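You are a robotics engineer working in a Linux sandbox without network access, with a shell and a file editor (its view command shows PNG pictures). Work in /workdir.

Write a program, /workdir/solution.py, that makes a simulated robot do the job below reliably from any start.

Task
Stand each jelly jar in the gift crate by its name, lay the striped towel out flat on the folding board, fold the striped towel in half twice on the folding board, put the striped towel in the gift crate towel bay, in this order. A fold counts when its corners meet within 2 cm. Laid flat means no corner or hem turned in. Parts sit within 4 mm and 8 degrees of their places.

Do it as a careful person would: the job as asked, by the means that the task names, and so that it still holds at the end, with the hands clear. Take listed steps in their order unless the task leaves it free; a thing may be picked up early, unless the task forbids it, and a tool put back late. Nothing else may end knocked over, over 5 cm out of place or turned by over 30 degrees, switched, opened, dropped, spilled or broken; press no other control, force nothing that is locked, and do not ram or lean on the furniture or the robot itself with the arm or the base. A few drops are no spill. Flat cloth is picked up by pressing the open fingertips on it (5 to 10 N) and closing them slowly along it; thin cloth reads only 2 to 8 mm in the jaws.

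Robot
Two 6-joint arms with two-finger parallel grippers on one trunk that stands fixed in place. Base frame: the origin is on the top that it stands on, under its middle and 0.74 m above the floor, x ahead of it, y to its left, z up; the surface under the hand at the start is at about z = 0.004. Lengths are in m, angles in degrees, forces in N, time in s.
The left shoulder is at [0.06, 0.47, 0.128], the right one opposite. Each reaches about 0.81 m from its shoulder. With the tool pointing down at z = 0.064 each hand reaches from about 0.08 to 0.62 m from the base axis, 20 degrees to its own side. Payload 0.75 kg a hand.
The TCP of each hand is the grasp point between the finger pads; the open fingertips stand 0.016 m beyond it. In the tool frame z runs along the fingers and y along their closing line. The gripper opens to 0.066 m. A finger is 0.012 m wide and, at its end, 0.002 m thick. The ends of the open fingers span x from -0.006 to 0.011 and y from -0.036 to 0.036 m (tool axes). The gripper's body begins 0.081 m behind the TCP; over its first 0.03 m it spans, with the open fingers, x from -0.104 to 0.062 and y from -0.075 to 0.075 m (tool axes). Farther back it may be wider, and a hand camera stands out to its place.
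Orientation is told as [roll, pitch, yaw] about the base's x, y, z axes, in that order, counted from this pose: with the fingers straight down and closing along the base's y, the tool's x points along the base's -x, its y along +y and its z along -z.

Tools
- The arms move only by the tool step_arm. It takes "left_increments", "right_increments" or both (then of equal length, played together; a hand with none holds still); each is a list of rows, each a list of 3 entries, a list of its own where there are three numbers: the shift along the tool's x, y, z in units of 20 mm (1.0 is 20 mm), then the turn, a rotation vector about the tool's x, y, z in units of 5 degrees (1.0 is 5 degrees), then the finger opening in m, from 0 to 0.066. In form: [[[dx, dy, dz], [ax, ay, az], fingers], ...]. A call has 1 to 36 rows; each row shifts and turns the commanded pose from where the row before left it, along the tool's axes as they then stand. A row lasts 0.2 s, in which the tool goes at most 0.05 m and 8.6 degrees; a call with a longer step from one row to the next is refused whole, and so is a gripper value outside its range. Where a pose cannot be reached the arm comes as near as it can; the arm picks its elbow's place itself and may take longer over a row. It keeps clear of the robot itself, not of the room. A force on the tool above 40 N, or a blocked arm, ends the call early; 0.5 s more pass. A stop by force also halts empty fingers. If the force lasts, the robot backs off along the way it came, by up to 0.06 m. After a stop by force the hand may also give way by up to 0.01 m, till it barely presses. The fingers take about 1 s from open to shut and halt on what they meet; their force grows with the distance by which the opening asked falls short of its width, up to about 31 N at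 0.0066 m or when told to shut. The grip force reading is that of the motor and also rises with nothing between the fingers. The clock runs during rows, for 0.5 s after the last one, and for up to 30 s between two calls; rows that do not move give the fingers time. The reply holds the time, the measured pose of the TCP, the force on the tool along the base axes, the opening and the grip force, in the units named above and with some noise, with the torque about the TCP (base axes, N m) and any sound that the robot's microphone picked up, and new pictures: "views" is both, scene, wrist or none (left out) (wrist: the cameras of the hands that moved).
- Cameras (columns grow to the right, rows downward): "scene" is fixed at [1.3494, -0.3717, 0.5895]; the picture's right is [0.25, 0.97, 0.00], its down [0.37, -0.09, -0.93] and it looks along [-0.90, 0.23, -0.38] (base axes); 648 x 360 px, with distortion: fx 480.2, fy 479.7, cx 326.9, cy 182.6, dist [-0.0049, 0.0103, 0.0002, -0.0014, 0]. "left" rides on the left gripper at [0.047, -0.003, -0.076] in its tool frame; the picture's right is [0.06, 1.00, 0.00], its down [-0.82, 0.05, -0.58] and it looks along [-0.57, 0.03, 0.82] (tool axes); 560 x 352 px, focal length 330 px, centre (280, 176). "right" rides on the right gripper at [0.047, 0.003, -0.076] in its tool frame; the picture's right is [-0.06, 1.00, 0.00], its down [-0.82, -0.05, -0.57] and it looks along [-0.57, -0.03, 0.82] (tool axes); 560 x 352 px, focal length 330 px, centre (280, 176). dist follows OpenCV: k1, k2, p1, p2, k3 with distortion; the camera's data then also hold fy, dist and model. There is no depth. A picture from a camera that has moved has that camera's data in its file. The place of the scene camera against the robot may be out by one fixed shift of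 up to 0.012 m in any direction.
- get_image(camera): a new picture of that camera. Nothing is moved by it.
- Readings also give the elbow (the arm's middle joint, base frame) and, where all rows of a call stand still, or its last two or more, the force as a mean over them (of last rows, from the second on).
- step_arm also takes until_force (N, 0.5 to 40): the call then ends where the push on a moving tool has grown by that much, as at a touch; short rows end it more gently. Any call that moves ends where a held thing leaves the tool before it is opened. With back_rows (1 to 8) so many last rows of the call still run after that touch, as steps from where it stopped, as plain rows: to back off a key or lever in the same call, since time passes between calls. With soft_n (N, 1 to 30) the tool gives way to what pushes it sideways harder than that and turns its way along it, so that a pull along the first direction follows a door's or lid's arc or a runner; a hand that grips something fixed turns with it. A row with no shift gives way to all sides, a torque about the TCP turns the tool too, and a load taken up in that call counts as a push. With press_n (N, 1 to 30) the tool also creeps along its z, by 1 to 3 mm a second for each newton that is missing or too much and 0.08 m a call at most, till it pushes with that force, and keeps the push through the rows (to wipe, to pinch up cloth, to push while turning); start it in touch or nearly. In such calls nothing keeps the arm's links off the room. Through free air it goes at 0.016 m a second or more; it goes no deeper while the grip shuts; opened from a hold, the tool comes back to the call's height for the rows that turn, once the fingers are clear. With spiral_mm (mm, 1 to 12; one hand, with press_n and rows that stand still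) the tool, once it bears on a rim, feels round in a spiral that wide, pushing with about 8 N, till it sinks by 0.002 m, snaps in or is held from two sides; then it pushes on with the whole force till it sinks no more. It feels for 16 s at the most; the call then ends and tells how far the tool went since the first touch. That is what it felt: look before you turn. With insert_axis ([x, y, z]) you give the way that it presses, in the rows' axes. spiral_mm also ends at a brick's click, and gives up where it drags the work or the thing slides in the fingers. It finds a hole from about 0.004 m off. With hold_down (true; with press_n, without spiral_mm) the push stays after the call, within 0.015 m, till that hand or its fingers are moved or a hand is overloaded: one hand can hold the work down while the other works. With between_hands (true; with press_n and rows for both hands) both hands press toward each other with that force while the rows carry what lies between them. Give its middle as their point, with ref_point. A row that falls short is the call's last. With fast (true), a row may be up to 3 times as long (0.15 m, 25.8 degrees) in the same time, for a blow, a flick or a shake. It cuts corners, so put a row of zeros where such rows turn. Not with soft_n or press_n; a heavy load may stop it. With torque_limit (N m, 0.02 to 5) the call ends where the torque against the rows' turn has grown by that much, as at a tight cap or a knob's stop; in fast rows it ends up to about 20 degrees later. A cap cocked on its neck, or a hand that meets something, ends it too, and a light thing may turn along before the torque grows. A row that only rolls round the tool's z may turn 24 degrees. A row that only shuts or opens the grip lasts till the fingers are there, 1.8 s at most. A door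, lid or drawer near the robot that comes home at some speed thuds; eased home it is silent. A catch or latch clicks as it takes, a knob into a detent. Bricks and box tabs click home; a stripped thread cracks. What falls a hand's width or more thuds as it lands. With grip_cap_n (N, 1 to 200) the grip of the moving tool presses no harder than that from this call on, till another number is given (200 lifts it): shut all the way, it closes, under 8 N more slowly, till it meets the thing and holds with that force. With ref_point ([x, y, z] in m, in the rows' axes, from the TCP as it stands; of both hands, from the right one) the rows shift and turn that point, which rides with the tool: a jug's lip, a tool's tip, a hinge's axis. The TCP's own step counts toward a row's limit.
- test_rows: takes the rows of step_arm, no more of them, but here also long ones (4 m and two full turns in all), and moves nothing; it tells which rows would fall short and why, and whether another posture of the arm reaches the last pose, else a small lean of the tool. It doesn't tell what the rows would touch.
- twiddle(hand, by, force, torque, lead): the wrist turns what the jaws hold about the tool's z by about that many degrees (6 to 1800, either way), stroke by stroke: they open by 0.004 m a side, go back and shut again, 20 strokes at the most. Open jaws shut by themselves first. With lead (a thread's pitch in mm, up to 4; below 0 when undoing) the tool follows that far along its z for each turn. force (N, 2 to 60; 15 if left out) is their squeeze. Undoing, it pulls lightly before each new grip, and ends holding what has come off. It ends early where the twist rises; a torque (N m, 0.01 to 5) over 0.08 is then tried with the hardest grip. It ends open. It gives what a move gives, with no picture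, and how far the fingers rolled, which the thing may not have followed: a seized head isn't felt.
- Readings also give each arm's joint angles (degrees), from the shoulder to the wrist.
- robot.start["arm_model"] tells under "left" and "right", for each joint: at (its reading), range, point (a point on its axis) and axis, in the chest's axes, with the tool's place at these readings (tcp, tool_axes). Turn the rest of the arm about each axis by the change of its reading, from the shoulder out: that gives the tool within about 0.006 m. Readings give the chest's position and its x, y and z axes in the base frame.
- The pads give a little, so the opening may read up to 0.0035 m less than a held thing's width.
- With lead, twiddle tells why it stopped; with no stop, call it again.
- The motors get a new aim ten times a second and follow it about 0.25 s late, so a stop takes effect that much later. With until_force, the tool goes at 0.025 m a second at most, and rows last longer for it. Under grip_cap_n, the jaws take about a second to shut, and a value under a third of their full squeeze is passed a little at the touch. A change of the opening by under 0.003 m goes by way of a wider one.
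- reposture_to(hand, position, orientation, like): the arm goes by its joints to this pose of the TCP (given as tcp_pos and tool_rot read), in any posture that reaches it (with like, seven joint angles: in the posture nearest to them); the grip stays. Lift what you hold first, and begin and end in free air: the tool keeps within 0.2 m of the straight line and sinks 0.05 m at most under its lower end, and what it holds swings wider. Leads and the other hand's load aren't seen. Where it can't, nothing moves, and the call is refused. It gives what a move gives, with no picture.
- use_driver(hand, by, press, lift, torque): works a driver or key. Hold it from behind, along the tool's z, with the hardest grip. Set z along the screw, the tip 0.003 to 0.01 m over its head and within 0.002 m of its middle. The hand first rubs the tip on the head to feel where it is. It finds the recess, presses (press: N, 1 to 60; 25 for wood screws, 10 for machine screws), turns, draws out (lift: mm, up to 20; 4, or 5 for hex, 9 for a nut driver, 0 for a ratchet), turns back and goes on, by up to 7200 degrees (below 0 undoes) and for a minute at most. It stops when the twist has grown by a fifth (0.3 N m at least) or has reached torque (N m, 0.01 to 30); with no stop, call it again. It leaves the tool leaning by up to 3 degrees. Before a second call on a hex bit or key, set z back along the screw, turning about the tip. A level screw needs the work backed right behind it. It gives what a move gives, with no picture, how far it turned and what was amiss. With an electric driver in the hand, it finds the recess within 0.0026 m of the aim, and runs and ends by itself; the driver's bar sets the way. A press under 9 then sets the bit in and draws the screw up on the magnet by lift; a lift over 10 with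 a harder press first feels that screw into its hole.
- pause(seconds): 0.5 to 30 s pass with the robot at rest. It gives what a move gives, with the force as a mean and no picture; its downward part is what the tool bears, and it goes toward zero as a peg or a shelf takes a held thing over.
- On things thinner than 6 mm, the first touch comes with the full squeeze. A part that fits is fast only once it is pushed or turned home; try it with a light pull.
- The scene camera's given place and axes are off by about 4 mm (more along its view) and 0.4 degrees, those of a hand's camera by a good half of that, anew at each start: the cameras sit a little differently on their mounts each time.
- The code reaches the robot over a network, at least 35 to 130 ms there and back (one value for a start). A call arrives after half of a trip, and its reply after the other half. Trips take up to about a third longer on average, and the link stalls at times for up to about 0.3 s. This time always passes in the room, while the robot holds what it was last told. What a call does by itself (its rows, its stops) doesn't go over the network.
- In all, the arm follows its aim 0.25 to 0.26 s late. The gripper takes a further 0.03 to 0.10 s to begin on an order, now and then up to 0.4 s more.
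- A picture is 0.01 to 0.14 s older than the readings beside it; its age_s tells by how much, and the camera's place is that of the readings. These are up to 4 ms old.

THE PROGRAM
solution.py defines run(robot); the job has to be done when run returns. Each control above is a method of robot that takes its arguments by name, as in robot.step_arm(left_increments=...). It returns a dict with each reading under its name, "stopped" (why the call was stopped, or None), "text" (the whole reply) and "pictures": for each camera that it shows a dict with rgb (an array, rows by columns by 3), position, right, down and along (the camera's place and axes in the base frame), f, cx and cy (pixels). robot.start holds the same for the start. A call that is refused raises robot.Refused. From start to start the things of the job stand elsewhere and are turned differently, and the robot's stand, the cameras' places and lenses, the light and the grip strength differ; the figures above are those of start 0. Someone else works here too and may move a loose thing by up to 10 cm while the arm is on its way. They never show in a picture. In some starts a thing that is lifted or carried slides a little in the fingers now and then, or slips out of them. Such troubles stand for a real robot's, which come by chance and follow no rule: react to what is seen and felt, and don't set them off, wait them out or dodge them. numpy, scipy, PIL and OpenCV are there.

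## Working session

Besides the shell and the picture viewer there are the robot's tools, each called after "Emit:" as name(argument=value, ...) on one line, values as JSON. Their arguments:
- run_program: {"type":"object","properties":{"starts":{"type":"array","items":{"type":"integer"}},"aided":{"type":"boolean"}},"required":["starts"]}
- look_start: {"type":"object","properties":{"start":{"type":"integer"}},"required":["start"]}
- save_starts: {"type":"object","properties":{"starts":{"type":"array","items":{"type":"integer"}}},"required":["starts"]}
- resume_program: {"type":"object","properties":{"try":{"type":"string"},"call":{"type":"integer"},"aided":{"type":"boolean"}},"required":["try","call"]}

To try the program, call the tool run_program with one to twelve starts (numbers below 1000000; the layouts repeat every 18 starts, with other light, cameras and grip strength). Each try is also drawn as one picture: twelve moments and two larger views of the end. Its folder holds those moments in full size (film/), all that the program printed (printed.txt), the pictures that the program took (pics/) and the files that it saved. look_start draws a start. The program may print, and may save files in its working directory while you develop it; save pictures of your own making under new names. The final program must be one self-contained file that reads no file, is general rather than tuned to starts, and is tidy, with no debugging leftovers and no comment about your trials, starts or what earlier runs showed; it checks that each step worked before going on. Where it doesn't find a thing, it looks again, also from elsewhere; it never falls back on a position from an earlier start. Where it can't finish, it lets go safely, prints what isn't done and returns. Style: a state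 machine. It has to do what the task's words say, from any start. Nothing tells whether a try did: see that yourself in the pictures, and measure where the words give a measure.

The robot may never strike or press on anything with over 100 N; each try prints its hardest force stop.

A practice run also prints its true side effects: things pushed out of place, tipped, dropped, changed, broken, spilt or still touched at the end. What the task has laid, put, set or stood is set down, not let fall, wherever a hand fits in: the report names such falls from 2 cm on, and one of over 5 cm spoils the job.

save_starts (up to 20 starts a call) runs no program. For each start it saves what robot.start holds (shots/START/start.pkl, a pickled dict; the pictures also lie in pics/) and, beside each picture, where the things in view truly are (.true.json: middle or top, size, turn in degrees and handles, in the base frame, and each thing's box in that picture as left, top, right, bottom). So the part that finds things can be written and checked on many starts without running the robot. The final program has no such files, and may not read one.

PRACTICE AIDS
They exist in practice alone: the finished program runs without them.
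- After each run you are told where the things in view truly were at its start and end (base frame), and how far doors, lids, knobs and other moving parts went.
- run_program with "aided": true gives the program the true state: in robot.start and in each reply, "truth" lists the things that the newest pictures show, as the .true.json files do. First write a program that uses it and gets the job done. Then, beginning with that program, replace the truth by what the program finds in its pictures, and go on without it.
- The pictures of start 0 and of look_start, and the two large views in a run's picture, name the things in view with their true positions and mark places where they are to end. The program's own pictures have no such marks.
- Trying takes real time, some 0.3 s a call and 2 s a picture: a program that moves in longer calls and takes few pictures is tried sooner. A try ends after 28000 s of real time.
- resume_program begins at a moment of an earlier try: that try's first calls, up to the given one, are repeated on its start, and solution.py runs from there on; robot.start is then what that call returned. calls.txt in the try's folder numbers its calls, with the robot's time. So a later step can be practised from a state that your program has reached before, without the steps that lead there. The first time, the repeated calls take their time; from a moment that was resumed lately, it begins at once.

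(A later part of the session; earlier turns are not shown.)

```bash
cd /workdir/dev; wc -l parts/*; cat parts/70_fold*
```

```text
   23 parts/00_head.py
  161 parts/10_geometry.py
  262 parts/20_arm.py
   94 parts/30_board.py
  121 parts/33_crate.py
  246 parts/36_jars.py
  119 parts/40_outline.py
  188 parts/50_cloth.py
  265 parts/60_spread.py
  223 parts/70_fold.py
  176 parts/80_job.py
 1878 total
# ---------------------------------------------------------------- folding the towel and putting it away

STRIP_HEIGHT, PACK_HEIGHT = 0.008, 0.011       # about that of the outline after one fold, and after two


class Folder:
    """Folds the towel along its middle line, turns one end over onto the other, and carries it to the bay."""

    SPAN = 0.155                    # from the towel's middle to each hand in the first fold
    RIDGE_OPENING, RIDGE_FORCE = 0.038, 13
    # The way of the ridge to its place, as (distance to go, height, lean). The hems only graze the board at first.
    DESCENT = ((0.205, 0.135, 0), (0.195, 0.122, 4), (0.115, 0.097, 15), (0.085, 0.074, 22),
               (0.05, 0.04, 30), (0.022, 0.017, 30), (0.0, 0.013, 30))
    OVERHANG = 0.013                # of the strip's end beyond the board's rim
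    SCOOP_LEAN = 58
    HELD = 0.017                    # of the turned-over end, beyond the fingertips
    FROM_CORNERS = 0.046            # to where the pack is lifted
    LAST_HEIGHT = 0.02
    TWO_LAYERS, FOUR_LAYERS = 0.002, 0.0033     # the least that the jaws read with them

    def __init__(self, cloth):
        self.cloth, self.rig, self.board = cloth, cloth.rig, cloth.board

    def fold_lengthwise(self, box):
        """Lift the towel by its middle line and lay both halves down together. Tells whether the hands held."""
        rig, cloth, arms = self.rig, self.cloth, self.rig.arms
        crease = np.array([0.205, box.frame.centre[1]])
        ends = {arm: crease + arm.side * (self.SPAN - 0.003) * box.along for arm in arms}
        routes = {arm: [at_height(ends[arm] + to_go * box.across, z) for to_go, z, _ in self.DESCENT] for arm in arms}
        spots = {arm: box.frame.place([0, arm.side * self.SPAN]) for arm in arms}
        held = cloth.pinch({arm: Grip(spots[arm], -arm.side * box.along, opening=self.RIDGE_OPENING, route=routes[arm][2:])
                            for arm in arms}, self.RIDGE_FORCE)
        yaws = {arm: yaw_and_lean(arm.goal.axes)[0] for arm in arms}
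        if held:
            leans = [spin(at_height(-lean * box.along, 0)) for *_, lean in self.DESCENT]
            poses = {arm: [Pose(at, lean @ arm.goal.axes) for at, lean in zip(routes[arm], leans)] for arm in arms}
            poses = {arm: [pose if arm.reaches(pose) else arm.upright(pose.at, yaws[arm]) for pose in poses[arm]] for arm in arms}
            rig.move({arm: [arm.upright(at_height(spots[arm], 0.135), yaws[arm]), poses[arm][0]] for arm in arms}, speed=0.1)
            rig.settle(arms, 0.002, 2)
            rig.move({arm: poses[arm][1:] for arm in arms}, speed=0.09)
            rig.settle(arms, 0.003, 1)
            note(self, 'DOWN', rig.right)  # DBG
            held = all(map(cloth.holds, arms))
        if not held:
            cloth.put_down(arms)
            return False
        ends = {arm: arm.pose.at[:2] for arm in arms}
        self.open_upward(arms)
        rig.move({arm: [Goal(arm.goal.at - 0.04 * arm.goal.axes[:, 2] - at_height(0.005 * box.across, 0))] for arm in arms}, 0.08)
        self.iron({arm: (ends[arm], yaws[arm]) for arm in arms}, -box.across)
        return True

    def open_upward(self, arms):
        """Open leaning hands, with the lower finger staying about where it is."""
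        upward = {arm: arm.goal.axes[:, 1] * np.sign(arm.goal.axes[2, 1]) for arm in arms}
        self.rig.move({arm: [Goal(arm.goal.at + 0.012 * upward[arm], None, 0.028)] for arm in arms}, least_rows=4, rest=2)

    def iron(self, places, way):
        """Stroke the crease flat with shut fingers, outward from each hand's (spot, yaw)."""
        rig, arms = self.rig, list(places)
        poses = {}
        for arm, (spot, yaw) in places.items():
            at = at_height(spot + 0.015 * way, 0.04)
            poses[arm] = Pose(at_height(spot - 0.007 * way, 0.04), (arm.level(at, yaw, 30) or arm.upright(at, yaw)).axes)
        self.cloth.come_down(poses, 0.002, (0.012, 0.0))
        rig.move({arm: [Goal(at_height(spot + 0.012 * way, 0.011))] for arm, (spot, _) in places.items()}, speed=0.03)
        rig.move({arm: [Goal()] for arm in arms}, least_rows=3, press_n=3)
        self.cloth.lift_off(arms)

    def draw_to_rim(self, strip):
        """Slide the strip till its right end stands out over the board's rim. Tells whether it had to be moved."""
        right, end = self.rig.right, strip.end(-1)
        lacking = self.board.local(end.at)[1] + BOARD_HALF[1] + self.OVERHANG
        dbg('OVERHANG', mm(self.OVERHANG - lacking))  # DBG
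        if abs(lacking) < 0.004:
            return False
        spot = end.place(0.08)
        self.cloth.drag({right: spot}, {right: spot - (lacking + 0.004 * np.sign(lacking)) * toward(self.board.yaw + 90)})
        return True

    def sight(self, arm, end, z):
        """The end as the hand's camera sees it from close by. None if it is no longer there."""
        points = Outline([self.rig.look(arm)], end.at, 0.08, z).points - end.at
        inward = (points @ end.way)[abs(points @ end.side) < 0.015]
        dbg('SIGHT', len(inward) and mm(inward.min()))  # DBG
        return end._replace(at=end.place(inward.min())) if len(inward) and abs(inward.min()) < 0.015 else None

    def scoop(self, arm, end):
        """Slide the lower fingertip under an end that stands out over the rim, and shut the hand on both its layers.

        Unlike a pinch from above, this leaves the cloth flat in the jaws. Tells whether the hand holds.
        """
        rig, axes = self.rig, end.axes(self.SCOOP_LEAN)
        closing = axes[:, 1] * np.sign(axes[2, 1])
        goal = lambda inward, z: Goal(at_height(end.place(inward), z) + OPEN / 2 * closing, axes, OPEN)
        press = lambda force, way: dict(press_n=force, insert_axis=(way @ axes).tolist())
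        rig.travel(arm, Pose(*goal(-0.013, 0.06)[:2]), OPEN)
        if not self.sight(arm, end, STRIP_HEIGHT):
            return False
        rig.close_in({arm: [goal(-0.013, z) for z in (0.025, 0.012, 0.005)]}, 0.15)
        rig.go(arm, Goal(), least_rows=4, **press(2, -UP))
        tip(arm, end, 'touch')  # DBG
        rig.go(arm, goal(self.OVERHANG - 0.009, (arm.pose.at - arm.width / 2 * closing)[2]), speed=0.03, **press(2, -UP))
        rig.go(arm, Goal(), least_rows=6, **press(3, at_height(end.way, 0)))       # on to the rim
        tip(arm, end, 'rim'); rig.look(arm)  # DBG
        rig.close_in({arm: [Goal(arm.goal.at + at_height(on * end.way, up), axes) for on, up in ((0, 0.006), (0.005, 0.014))]}, 0.04)
        rig.go(arm, Goal(arm.goal.at - (OPEN / 2 - 0.01) * closing, None, SHUT), least_rows=7, rest=2)
        tip(arm, end, 'shut'); note(self, 'SCOOPED', arm)  # DBG
        return self.cloth.holds(arm) and arm.width > self.TWO_LAYERS

    def back_out(self, arm, end):
        """Let go of an end and draw the lower finger out from under it."""
        self.open_upward([arm])
        self.rig.go(arm, Goal(arm.goal.at + at_height(-0.035 * end.way, 0.012)), speed=0.06)
        self.cloth.lift_off([arm])

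    def fold_across(self, strip):
        """Turn the strip's right end over onto its left one. Tells whether the hand held all the way."""
        rig, right = self.rig, self.rig.right
        first, last = strip.end(-1), strip.end(1)
        first, last = first._replace(yaw=heading(first.way) - 90), last._replace(yaw=heading(last.way) + 90)
        if not self.scoop(right, first):
            self.back_out(right, first)
            return False
        start, finish = at_height(right.pose.at, 0.016), at_height(last.place(self.HELD), 0.019)
        lean = next(lean for lean in range(30, -60, -2) if right.reaches(Pose(finish, last.axes(lean))))

        def arc(angle):
            cosine, sine = toward(angle)
            at = start + (1 - cosine) / 2 * (finish - start) + 0.4 * sine * length(finish - start) * UP
            yaw = first.yaw + angle / 180 * (last.yaw - first.yaw)
            for away in np.interp(angle, [20, 90, 150], [55, 0, -lean]) + np.arange(0, 60, 2):
                pose = Pose(at, tool_axes(yaw, away, yaw + 90))
                if right.reaches(pose):
                    break
            return pose

        rig.go(right, *map(arc, (30, 60, 90)), speed=0.1)
        rig.go(right, *map(arc, (120, 150)), speed=0.1)
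        rig.close_in({right: [arc(170), arc(180)]})
        rig.settle([right], 0.002, 2)
        note(self, 'TURNED', right); dbg('lean', lean, first, last)  # DBG
        held = self.cloth.holds(right)
        self.back_out(right, last)
        return held

    def lift(self, pack):
        """Lift the pack by its open end with the left hand. Tells whether all its layers hang there.

        One fingertip pins the pack, and the other comes along the board and turns the hems up against it.
        """
        rig, left, end = self.rig, self.rig.left, pack.end(1, self.FROM_CORNERS)
        end = end._replace(yaw=heading(end.way) - 90)
        over = lambda inward, z: at_height(end.place(inward), BOARD_TOP + z)
        lean = next(lean for lean in range(8, 40, 2) if left.reaches(Pose(over(0.015, 0.02), end.axes(lean))))
        rig.travel(left, left.upright(over(0.012, 0.07), end.yaw), 0.04)
        end = self.sight(left, end, PACK_HEIGHT)
        if end is None:
            return False
        rig.close_in({left: [Goal(over(0.012, z), end.axes(lean)) for z in (0.033, 0.019, 0.01)]}, 0.15)
        self.cloth.press([left], 7)
        dbg('NOTE pressed', st(left)); rig.look(left)  # DBG
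        rig.go(left, Goal(left.goal.at + at_height(0.02 * end.way, 0), None, SHUT), least_rows=8, rest=2, press_n=7)
        rig.go(left, Goal(over(0.033, 0.025), end.axes(lean)), speed=0.08)
        note(self, 'GRASPED', left)  # DBG
        caught = left.width > self.FOUR_LAYERS
        if caught:
            rig.go(left, Goal(over(0.05, 0.06)), Goal(over(0.08, 0.08)), speed=0.1)
            inward, aside = Frame(end.at, heading(end.way)).local(Outline([rig.look(left)], end.at, 0.1).points).T
            dbg('NOTE LEFT BEHIND', [np.sum((inward < d) & (abs(aside) < 0.09)) for d in (0.01, 0.02, 0.03)]); note(self, 'PEEK')  # DBG
            caught = np.sum((inward < 0.03) & (abs(aside) < 0.09)) < 250
        if not caught:
            rig.close_in({left: [Goal(over(0.035, 0.035)), Goal(over(0.03, 0.012))]})
            self.let_go(left, end.way)
            return False
        rig.go(left, *(left.upright(over(inward, z), end.yaw) for inward, z in ((0.07, 0.16), (-0.04, 0.25))), speed=0.1)
        rig.settle([left], 0.004, 1)
        note(self, 'LIFTED', left)  # DBG
        return self.cloth.holds(left)

    def let_go(self, arm, way):
        """Let turned-up hems spring back, by drawing the outer finger away from under them."""
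        self.rig.go(arm, Goal(arm.goal.at + at_height(-0.014 * way, 0.006), None, 0.044), least_rows=6, rest=2)
        note(self, 'OPENED', arm)  # DBG
        self.cloth.lift_off([arm])

    def stow(self, crate):
        """Lay the hanging pack in the bay, crease first. Tells whether the hand held all the way."""
        rig, left = self.rig, self.rig.left
        end = End(crate.place(BAY + [-0.045, TOWEL[0] / 4 - self.FROM_CORNERS]), toward(crate.yaw), crate.yaw - 90)
        pose = lambda inward, z, lean: Pose(at_height(end.place(inward), z), end.axes(lean))
        rig.go(left, pose(0.13, 0.25, 0), pose(0.13, 0.2, 0), speed=0.15)
        rig.settle([left], 0.003, 2)
        rig.go(left, pose(0.115, 0.165, 5), pose(0.06, 0.12, 15), speed=0.08)
        rig.close_in({left: [pose(0.015, 0.07, 24), pose(0, self.LAST_HEIGHT, 24)]})
        note(self, 'IN', left)  # DBG
        held = self.cloth.holds(left)
        self.let_go(left, end.way)
        return held

    def pat(self, pack):
        """Smooth the pack's open end, which the grip has left puckered, outward to its corners."""
        left, corner = self.rig.left, pack.corners[np.argmax(pack.corners @ [-1, 1])]
        inward = unit(pack.frame.centre - corner)
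        at = lambda distance, z: at_height(corner + distance * inward, z)
        self.cloth.come_down({left: left.upright(at(0.065, 0.0), heading(inward))}, 0.03, (0.04, 0.022))
        self.rig.go(left, Goal(), least_rows=3, press_n=2)
        note(self, 'PAT1', left)  # DBG
        self.cloth.lift_off([left])
        self.rig.close_in({left: [Goal(at(0.03, z)) for z in (0.05, 0.022)]}, 0.15)
        self.rig.go(left, Goal(), least_rows=4, press_n=3)
        note(self, 'PAT2', left)  # DBG
        self.cloth.lift_off([left])

    def take_out(self, outline, crate):
        """Lift the towel out of the crate and put it on the board. Tells whether the hand held."""
        cloth, left = self.cloth, self.rig.left
        spot = outline.points[length(outline.points - crate.place(BAY)).argmin()]
        held = cloth.pinch({left: Grip(spot, toward(-90))})
        x, y = self.board.place([-0.03, 0.1])
        held = held and cloth.carry({left: [(*spot, 0.3, -90), (x, y - 0.06, 0.27, -90), (x, y, 0.1, -90)]}, 0.15)
        cloth.put_down([left])
        return held
```

```bash
cd /workdir/dev; cat parts/80_job*; cat parts/60_spread*
```

```text
# ---------------------------------------------------------------- the job

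class Shape(namedtuple("Shape", "least most dent height")):
    """The bounds on the outline of a well folded towel, and about the height at which that outline lies."""

    def fits(self, box, slack):
        return (box.whole and (self.least < box.size + slack).all() and (box.size - slack < self.most).all()
                and box.dents.max() - slack < self.dent)


STRIP = Shape((0.12, 0.347), (0.135, 0.361), 0.0105, STRIP_HEIGHT)
PACK = Shape((0.12, 0.165), (0.1345, 0.186), 0.0095, PACK_HEIGHT)
LIFTED_PACK = Shape((0.116, 0.155), (0.14, 0.186), 0.014, PACK_HEIGHT)
ANY_PACK = Shape((0.11, 0.14), (0.16, 0.2), 0.04, PACK_HEIGHT)

# A state's step of the job, how often it may be entered for one folding, and where to go on from if it fails.
State = namedtuple("State", "step most fallback")


class Job:
    """The state machine. Each state does one thing, checks what came of it and names the next state."""

    STEPS = ("stand the jars in the crate", "lay the towel flat", "fold the towel twice", "put the towel in the bay")
    STATES = {"survey": State(0, 3, "survey"), "jars": State(0, 24, "jars"), "spread": State(1, 60, "take_out"),
              "fold_lengthwise": State(2, 1, "spread"), "check_strip": State(2, 8, "spread"),
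              "fold_across": State(2, 7, "spread"), "stow": State(3, 4, "take_out"), "pat": State(3, 2, "take_out"),
              "check": State(3, 3, "take_out"), "take_out": State(1, 8, "take_out")}
    TIME_LIMIT = 1800       # after which the towel is not spread anew

    def __init__(self, robot):
        self.rig = Rig(robot)
        self.board = self.jar_work = self.cloth = self.spreader = self.folder = None
        self.likely = None      # where to look for the towel first
        self.box = None         # the rectangle round the towel, flat or folded
        self.entered = Counter()

    def survey(self):
        """Find the board, and calibrate both arms on it."""
        rig = self.rig
        for arm in rig.arms:
            rig.park(arm)
        views = [rig.look()]
        board = find_board(views[0]) or find_board(rig.look(rig.right))
        if board is None:
            raise Trouble("the folding board is not seen")
        plans = {rig.left: [(-105, 0, 0.35, 0.1), (-75, 15, 0.35, 0), (-60, 0, 0.42, 0.1)],
                 rig.right: [(-15, -25, 0.35, 0), (90, 15, 0.35, -0.05), (150, -35, 0.35, -0.05)]}
        for arm, plan in plans.items():
            rig.make_way(arm)
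            for yaw, lean, distance, aside in plan:
                rig.travel(arm, arm.viewpoint(at_height(board.place([0, aside]), BOARD_TOP), yaw, lean, distance))
                views.append(rig.look(arm))
            arm.fingers = finger_mask(views[-len(plan):])
        self.board, agreeing = calibrate(rig, views, board)
        dbg('board', self.board, agreeing)  # DBG
        if np.median(agreeing) < 40:
            raise Trouble("the board's edges are not seen clearly")
        self.jar_work, self.cloth = Jars(rig, self.board), Cloth(rig, self.board)
        self.spreader, self.folder = Spreader(self.cloth), Folder(self.cloth)
        self.likely = self.board.place([0.05, -0.29])
        return "jars"

    def jars(self):
        """Stand one more jar in the crate."""
        work = self.jar_work
        if work.crate is None:
            work.survey_crate()
        if work.to_do:
            work.search()
            work.move_one()
        return "jars" if work.to_do else "check" if self.entered["check"] else "spread"

    def spread(self):
        """Handle the towel once, unless it is seen to lie flat on the board."""
        outline = self.cloth.find(self.likely)
        self.likely = self.board.centre
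        self.box = self.spreader.handle(outline)
        if self.box is None:
            return "spread"
        self.entered.clear()
        return "fold_lengthwise"

    def measure(self, outline, shape):
        """Keep the folded towel's rectangle. Tells whether it has this shape, with no layer standing out.

        The less time is left to fold it anew, the more is let pass.
        """
        self.box = Rectangle(outline) if outline.area > 0.012 else None
        dbg('RESULT', shape.least, pairs(self.rig), self.box and ('| size', mm(self.box.size), 'gaps', mm(self.box.gaps), 'dent', mm(self.box.dents.max()), self.box.whole, self.box.frame))  # DBG
        slack = np.interp(self.TIME_LIMIT - self.rig.time, [100, 600], [0.006, 0])
        return bool(self.box) and shape.fits(self.box, slack)

    def fold_lengthwise(self):
        self.likely = np.array([0.26, self.box.frame.centre[1]])
        return "check_strip" if self.folder.fold_lengthwise(self.box) else "spread"

    def check_strip(self):
        self.rig.make_way(self.rig.right)
        outline = self.cloth.overview(self.likely, distance=0.42, z=STRIP.height)
        return "fold_across" if self.measure(outline, STRIP) else "spread"

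    def fold_across(self):
        if self.folder.draw_to_rim(self.box):
            self.likely = np.array([self.box.frame.centre[0], self.board.centre[1] - 0.035])
            return "check_strip"
        if not self.folder.fold_across(self.box):
            return "check_strip"
        self.likely = self.box.frame.place([0, TOWEL[1] / 4])
        return "stow"

    def stow(self):
        self.rig.make_way(self.rig.right)
        if not self.measure(self.cloth.overview(self.likely, distance=0.3, z=PACK.height), PACK):
            return "spread"
        self.likely = self.box.frame.centre
        self.rig.make_way(self.rig.left)
        if not self.folder.lift(self.box):
            self.cloth.put_down([self.rig.left])
            return "stow"
        return "pat" if self.folder.stow(self.jar_work.crate) else "take_out"

    def in_bay(self):
        return self.cloth.overview(self.jar_work.crate.place(BAY), self.rig.left, 0.3, (0,), z=PACK.height)

    def pat(self):
        if not self.measure(self.in_bay(), ANY_PACK):
            return "take_out"
        self.folder.pat(self.box)
        return "check"

    def take_out(self):
        """Bring a towel that does not lie well in the bay back to the board."""
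        outline, crate = self.in_bay(), self.jar_work.crate
        if (abs(crate.local(outline.points)) < CRATE_HALF).all(axis=1).sum() < 300:
            return "spread"
        self.folder.take_out(outline, crate)
        return "take_out"

    def check(self):
        """See that the towel lies folded in its bay and that all jars still stand."""
        if not self.measure(self.in_bay(), LIFTED_PACK):
            return "take_out"
        self.jar_work.survey_crate()
        return "jars" if self.jar_work.to_do else "done"

    def free_hands(self):
        """Set down whatever is held, and take the hands out of the way."""
        for arm in self.rig.arms:
            if self.jar_work and self.jar_work.holds(arm):
                self.jar_work.set_down(arm)
        if self.cloth:
            self.cloth.put_down(self.rig.arms)
        for arm in sorted(self.rig.arms, key=lambda arm: -arm.side * arm.goal.at[1]):
            self.rig.go(arm, Goal(at_height(arm.goal.at, max(arm.goal.at[2], 0.12))))
            self.rig.park(arm)


def run(robot):
    job, state = Job(robot), "survey"
    while state != "done":
        step, most, fallback = job.STATES[state]
        job.entered[state] += 1
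        worn_out = job.entered[state] > most
        if worn_out and fallback == state or step == 1 and job.rig.time > job.TIME_LIMIT:
            print("Giving up. Not done:", "; ".join(job.STEPS[step:]))
            break
        try:
            dbg('STATE', state, robot.t)  # DBG
            if job.stop(state): break  # DBG
            state = fallback if worn_out else getattr(job, state)()
        except (Trouble, robot.Refused) as trouble:
            print(f"Trouble in {state}: {trouble}")
            dbg(_tb.format_exc())  # DBG
            job.free_hands()
            state = fallback
    job.free_hands()
# ---------------------------------------------------------------- spreading the towel

def edge_grip(way):
    """How to grip a corner so as to gather the start of its edge that leads about this way."""
    def grip(tip):
        edges = [toward(heading(tip.long_edge) + angle) for angle in (0, 90, 180, 270)]
        along = max(edges, key=lambda edge: edge @ way)
        return corner_grip(tip, along if tip.flaw < 35 and along @ way > 0.85 else way)
    return grip


class End(namedtuple("End", "at way yaw", defaults=(None,))):
    """A place on an end of the folded towel, the way from there into the cloth, and the yaw of a hand at it."""

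    @property
    def side(self):
        return toward(heading(self.way) + 90)

    def place(self, inward):
        return self.at + inward * self.way

    def axes(self, lean):
        return tool_axes(self.yaw, lean, heading(self.way))


class Rectangle:
    """The rectangle, square to the stripes, round a towel that lies open or folded."""

    def __init__(self, outline):
        yaw = wrap(outline.stripes(outline.points.mean(axis=0), 0.3)[0] - 90, 180)
        low, high = np.percentile(Frame(np.zeros(2), yaw).local(outline.points), [0.2, 99.8], axis=0)
        self.outline = outline
        self.frame, self.size = Frame(Frame(np.zeros(2), yaw).place((low + high) / 2), yaw), high - low
        self.corners = self.frame.corners(self.size / 2)        # from near right round to near left
        self.across, self.along = toward(yaw), toward(yaw + 90)
        tips = outline.tips()
        self.tips = [min(tips, key=lambda tip: length(tip.at - corner)) for corner in self.corners]
        self.gaps = np.array([length(tip.at - corner) for tip, corner in zip(self.tips, self.corners)])
        points, true_edge = outline.border()
        self.border = self.frame.local(points)
        self.dents = (self.size / 2 - abs(self.border)).min(axis=1)
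        self.share, self.whole = outline.area / TOWEL.prod(), true_edge.mean() > 0.97

    def is_flat(self):
        """Whether it is the whole towel, with no corner or hem turned in."""
        return (self.whole and self.share > 0.955 and max(self.gaps.max(), self.dents.max()) < 0.012
                and (abs(self.size - TOWEL) < 0.01).all())

    def end(self, sense, from_hem=TOWEL[0] / 4):
        """The left (1) or right (-1) end of the folded towel, so far from its far side and square to the stripes."""
        near = self.frame.place([0, sense * (self.size[1] / 2 - 0.04)])
        frame = Frame(near, self.frame.yaw + wrap(self.outline.stripes(near, 0.05)[0] - 90 - self.frame.yaw, 180))
        across, along = frame.local(self.outline.points).T
        middle = np.percentile(across[abs(along) < 0.025], 99.5) - from_hem
        beyond = np.percentile(sense * along[abs(across - middle) < 0.015], 99.7)
        return End(frame.place([middle, sense * beyond]), -sense * toward(frame.yaw + 90))

    def worse_side(self):
        """1 if the far long edge is the more turned in, -1 if the near one."""
        return np.sign(self.border[self.dents.argmax(), 0])

    def margin(self, frame, half):
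        """How far it stays inside another rectangle."""
        return (half - abs(frame.local(self.corners))).min()


class Spreader:
    """Gets the towel from a heap to flat, one handling at a time.

    However the towel hangs, its lowest point is a corner, and hung from that one it is the opposite corner.
    Held by those two and laid down it makes a triangle, which shows a third one. Held by a long edge it
    hangs, and lies, flat.
    """

    DIAGONAL = length(TOWEL)
    TIP_GRIP = 0.045        # of each edge, gathered by a pinch across a corner
    NEAREST = 0.137         # the least x of a hand that keeps it clear of the pole and of its own shoulder

    def __init__(self, cloth):
        self.cloth, self.rig, self.board = cloth, cloth.rig, cloth.board
        self.tried = []     # places of the tips that gave no hold
        self.draws = 0      # since it was last laid down
        self.relays = 0     # since it was last hung up
        self.turned = 1     # the side of the edge by which it was last laid down
        self.place = Frame(self.board.place([np.clip(0.28 - self.board.centre[0], -0.012, 0), 0.008]), self.board.yaw)

    def hang(self, tip):
        """Lift the towel by this tip with the right hand. Returns how far it hangs down, or None."""
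        cloth, right = self.cloth, self.rig.right
        if not cloth.take({right: (tip, tip_grip)}):
            self.tried.append(tip.at)
            return None
        self.tried, self.relays, inward = [], 0, heading(tip.inward)
        easy = min((90, -90), key=lambda way: abs(wrap(way - inward)))
        if not cloth.carry({right: [(*right.goal.at[:2], 0.12, inward), (0.3, -0.4, 0.33, inward), (0.29, -0.42, 0.455, easy)]}):
            cloth.put_down([right])
            return None
        self.rig.go(right, Goal(), rest=3)
        view = self.rig.look()
        return np.clip(Hanging(view, right.pose.at, heading(view.at - right.pose.at)).length, 0.26, 0.39)

    def hand_over(self, hang):
        """Brush the hanging towel over the board so that its lowest tip trails, and take that with the left hand."""
        cloth, (left, right) = self.cloth, self.rig.arms
        x, y = 0.23, min(self.board.centre[1] + 0.19, 0.03)
        run = 0.27 + 0.65 * (hang - 0.25)
        path = [(0.0, max(hang + 0.03, 0.4)), (0.0, hang + 0.02), (0.12, hang - 0.035), (0.25, hang - 0.15), (run, 0.08)]
        if cloth.carry({right: [(x, y - gone, z, 90) for gone, z in path]}):
            self.rig.go(right, Goal(None, tool_axes(yaw_and_lean(right.goal.axes)[0], 25, 90)))
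            expected = np.array([x, y - 0.07])
            for _ in range(2):
                tips = cloth.overview(expected, left, 0.28, (-90,), -10).tips()
                tips = [tip for tip in tips if length(tip.at - expected) < 0.13 and tip.inward[1] < -0.3
                        and tip.at[1] > y - run + 0.17 and cloth.pinch_pose(left, tip_grip(tip))]
                if tips and cloth.take({left: (max(tips, key=lambda tip: tip.at[1] - tip.flaw / 4000), tip_grip)}):
                    return cloth.holds(right)
        return False

    def lay(self, holds, sense, depth, end):
        """Lay what hangs `depth` below both hands toward +x (1) or -x (-1), till the hands are at x = `end`.

        `holds` gives each hand's y and the heading of its ridge.
        """
        start = 0.16 if sense > 0 else min(end + depth + 0.08, 0.48)
        here = np.mean([arm.goal.at[0] for arm in holds])
        rise = [(here, max(0.12, self.rig.left.goal.at[2])), ((here + start) / 2, depth + 0.05), (start, depth + 0.04)]
        descent = [(start + 0.04 * (end - start), depth + 0.02), (start + 0.3 * (end - start), depth - 0.025),
                   (end - sense * 0.025, 0.035), (end, 0.013)]
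        for path in (rise, descent):
            held = self.cloth.carry({arm: [(x, y, z, ridge) for x, z in path] for arm, (y, ridge) in holds.items()})
            if not held:
                return False
            self.rig.settle(list(holds), 0.003, 1)
        return True

    def far_stripes(self, holds):
        """The slope of the stripes on the far side of the hanging towel, turned to the scene camera if need be."""
        middle = np.array([0.28, np.mean([y for y, _ in holds.values()]), 0.28])
        view = self.rig.look()
        azimuth = heading(view.at - middle)
        frame = Frame(middle[:2], 30 * np.sign(azimuth) if abs(azimuth) > 50 else 0)
        if frame.yaw:
            self.cloth.carry({arm: [(*frame.place([0, y - middle[1]]), middle[2], ridge + frame.yaw)]
                              for arm, (y, ridge) in holds.items()})
            view = self.rig.look()
        return Hanging(view, np.mean([arm.pose.at for arm in holds], axis=0), frame.yaw).stripes

    def open_diagonal(self):
        """Lay the towel as a triangle, trade the right corner for the long edge's other end, and lay it flat."""
        cloth, (left, right) = self.cloth, self.rig.arms
        end, span = self.board.centre[1] + 0.165, self.DIAGONAL - 0.08
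        if not cloth.carry({left: [(0.28, end, z, -90) for z in (0.14, 0.28)],
                            right: [(0.28, end - 0.21, z, 90) for z in (0.14, 0.28)]}):
            return False
        cloth.carry({right: [(0.28, end - 0.25, 0.28, 90)]}, 0.1)
        taut = self.rig.go(right, cloth.held(right, np.array([0.28, end - span, 0.28]), 90), until_force=12)
        holds = {left: (end, -90), right: (right.goal.at[1] + (0.015 if taut else 0), 90)}
        dbg('STRETCH', taut, end - holds[right][0], left.width, right.width)  # DBG
        # The flap whose long edge leads from the left hand has to come to lie on top.
        sense = -1 if self.far_stripes(holds) > 0 else 1
        x = 0.19 if sense < 0 else 0.41
        if not self.lay(holds, sense, 0.21, x) or end - holds[right][0] < span - 0.06:
            return False
        cloth.release([right])
        expected = np.array([x - sense * 0.19, end - 0.25])
        for _ in range(2):
            tips = cloth.overview(np.array([0.3, end - 0.24]), distance=0.4).tips()
            tips = [tip for tip in tips if length(tip.at - expected) < 0.1]
            apex = min(tips, key=lambda tip: tip.flaw + 500 * length(tip.at - expected), default=None)
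            dbg('APEX', sense, expected, apex)  # DBG
            if apex is None:
                break
            if cloth.take({right: (apex, edge_grip(toward(heading(left.goal.at[:2] - apex.at) - 90 * sense)))}):
                return self.lay_flat(-sense, by_tip=True)
        return False

    def past_rim(self, side):
        """The x at which hands hold an edge so far past the far (1) or near (-1) rim that a turned hem clears it."""
        return max(self.board.centre[0] + side * (BOARD_HALF[0] + 0.025), self.NEAREST)

    def lay_flat(self, sense, by_tip=False):
        """Lay the towel by the long edge that the hands hold, with that edge past the board's rim.

        Its hem tends to come down turned under, and the rim combs it out as the towel is drawn back.
        """
        cloth, (left, right) = self.cloth, self.rig.arms
        y = self.place.centre[1]
        holds = {arm: (y + arm.side * (TOWEL[1] / 2 - 0.018), -90 * arm.side) for arm in (left, right)}
        if by_tip:
            holds[left] = (y + TOWEL[1] / 2 - self.TIP_GRIP, -90 - 35 * sense)
        if not self.lay(holds, sense, TOWEL[0] - (self.TIP_GRIP if by_tip else cloth.GATHERED), self.past_rim(sense)):
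            return False
        cloth.release([left, right])
        self.draws, self.turned = 0, sense
        return True

    def draw(self, box, side, x):
        """Draw the open towel by the corners of one long edge, and them apart, till the hands are at this x."""
        left, right = self.rig.arms
        tips = dict(zip((right, left), (box.tips[1], box.tips[2]) if side > 0 else (box.tips[0], box.tips[3])))
        spots = {arm: box.frame.local(tip.at) - [side * 0.018, arm.side * 0.02] for arm, tip in tips.items()}
        end = x - self.place.centre[0]
        self.draws += 1
        return self.cloth.drag({arm: box.frame.place(spot) for arm, spot in spots.items()},
                               {arm: self.place.place([end, spot[1] + arm.side * 0.012]) for arm, spot in spots.items()})

    def smooth(self, box):
        """Take a turned-in edge out past the board's rim, or draw the towel back from there to its place."""
        astray = self.place.local(box.frame.centre)[0]
        side = box.worse_side() if box.dents.max() > 0.012 else self.turned
        if abs(astray) > 0.02 if box.is_flat() else side * astray > 0.035:
            back = -np.sign(astray)
            return self.draw(box, back, self.place.centre[0] + back * (box.size[0] / 2 - 0.012))
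        return self.draw(box, side, self.past_rim(side) + 0.008 * side)

    def doubt(self, tip):
        return tip.flaw + 60 * sum(length(tip.at - at) < 0.03 for at in self.tried)

    def open_edge(self, tips):
        """The best pair of corners that show a whole long edge across the board, with the sense to lay it in."""
        left, right = self.rig.arms
        choices = []
        for a in tips:
            for b in tips:
                along = unit(a.at - b.at)
                across = toward(heading(along) - 90) * np.sign(a.inward @ toward(heading(along) - 90))
                fits = (0.28 < length(a.at - b.at) < 0.38 and along[1] > 0.6 and b.inward @ across > 0.2
                        and a.long_edge @ along < -0.8 and b.long_edge @ along > 0.8)
                wanted = {left: (a, edge_grip(across)), right: (b, edge_grip(across))}
                if fits and all(self.cloth.pinch_pose(arm, grip(tip)) for arm, (tip, grip) in wanted.items()):
                    choices.append((self.doubt(a) + self.doubt(b), wanted, -int(np.sign(across[0]))))
        return min((choice for choice in choices if choice[0] < 110), key=lambda choice: choice[0], default=[None] * 3)[1:]

    def handle(self, outline):
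        """Do the most useful thing to the towel as it lies. Returns its rectangle if it is flat on the board already."""
        cloth, (left, right) = self.cloth, self.rig.arms
        tips, share = outline.tips(), outline.area / TOWEL.prod()
        dbg('HANDLE', round(share, 2), [(t.at, round(t.flaw)) for t in tips])  # DBG
        if share > 0.72:
            box = Rectangle(outline)
            dbg('OPEN', box.frame, box.size, np.round(box.gaps, 3), 'dent %.3f' % box.dents.max(), box.worse_side(), box.whole, pairs(self.rig))  # DBG
            astray = length(box.corners - self.place.corners(box.size / 2)).max()
            if box.is_flat() and astray < 0.03 and box.margin(self.board, BOARD_HALF) > 0.002:
                self.draws = self.relays = 0
                return box
            nearly = share > 0.82 and box.gaps.max() < 0.04 and self.draws < 3
            if (nearly or box.is_flat() and self.draws < 6) and abs(box.frame.yaw) < 25 and self.smooth(box):
                return None
        wanted, sense = self.open_edge(tips if share > 0.62 and self.relays < 2 else [])
        if wanted:
            self.relays += 1
            if not cloth.take(wanted):
                self.tried += [tip.at for tip, _ in wanted.values()]
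            elif not self.lay_flat(sense):
                cloth.put_down([left, right])
            return None
        tips = [tip for tip in tips if cloth.pinch_pose(right, tip_grip(tip))]
        if not tips:
            raise Trouble("no corner of the towel is in reach")
        middle = outline.points.mean(axis=0)
        hang = self.hang(min(tips, key=lambda tip: self.doubt(tip) - 500 * length(tip.at - middle)))
        dbg('HANG', hang)  # DBG
        if hang and not (self.hand_over(hang) and self.open_diagonal()):
            cloth.put_down([left, right])
        return None
```

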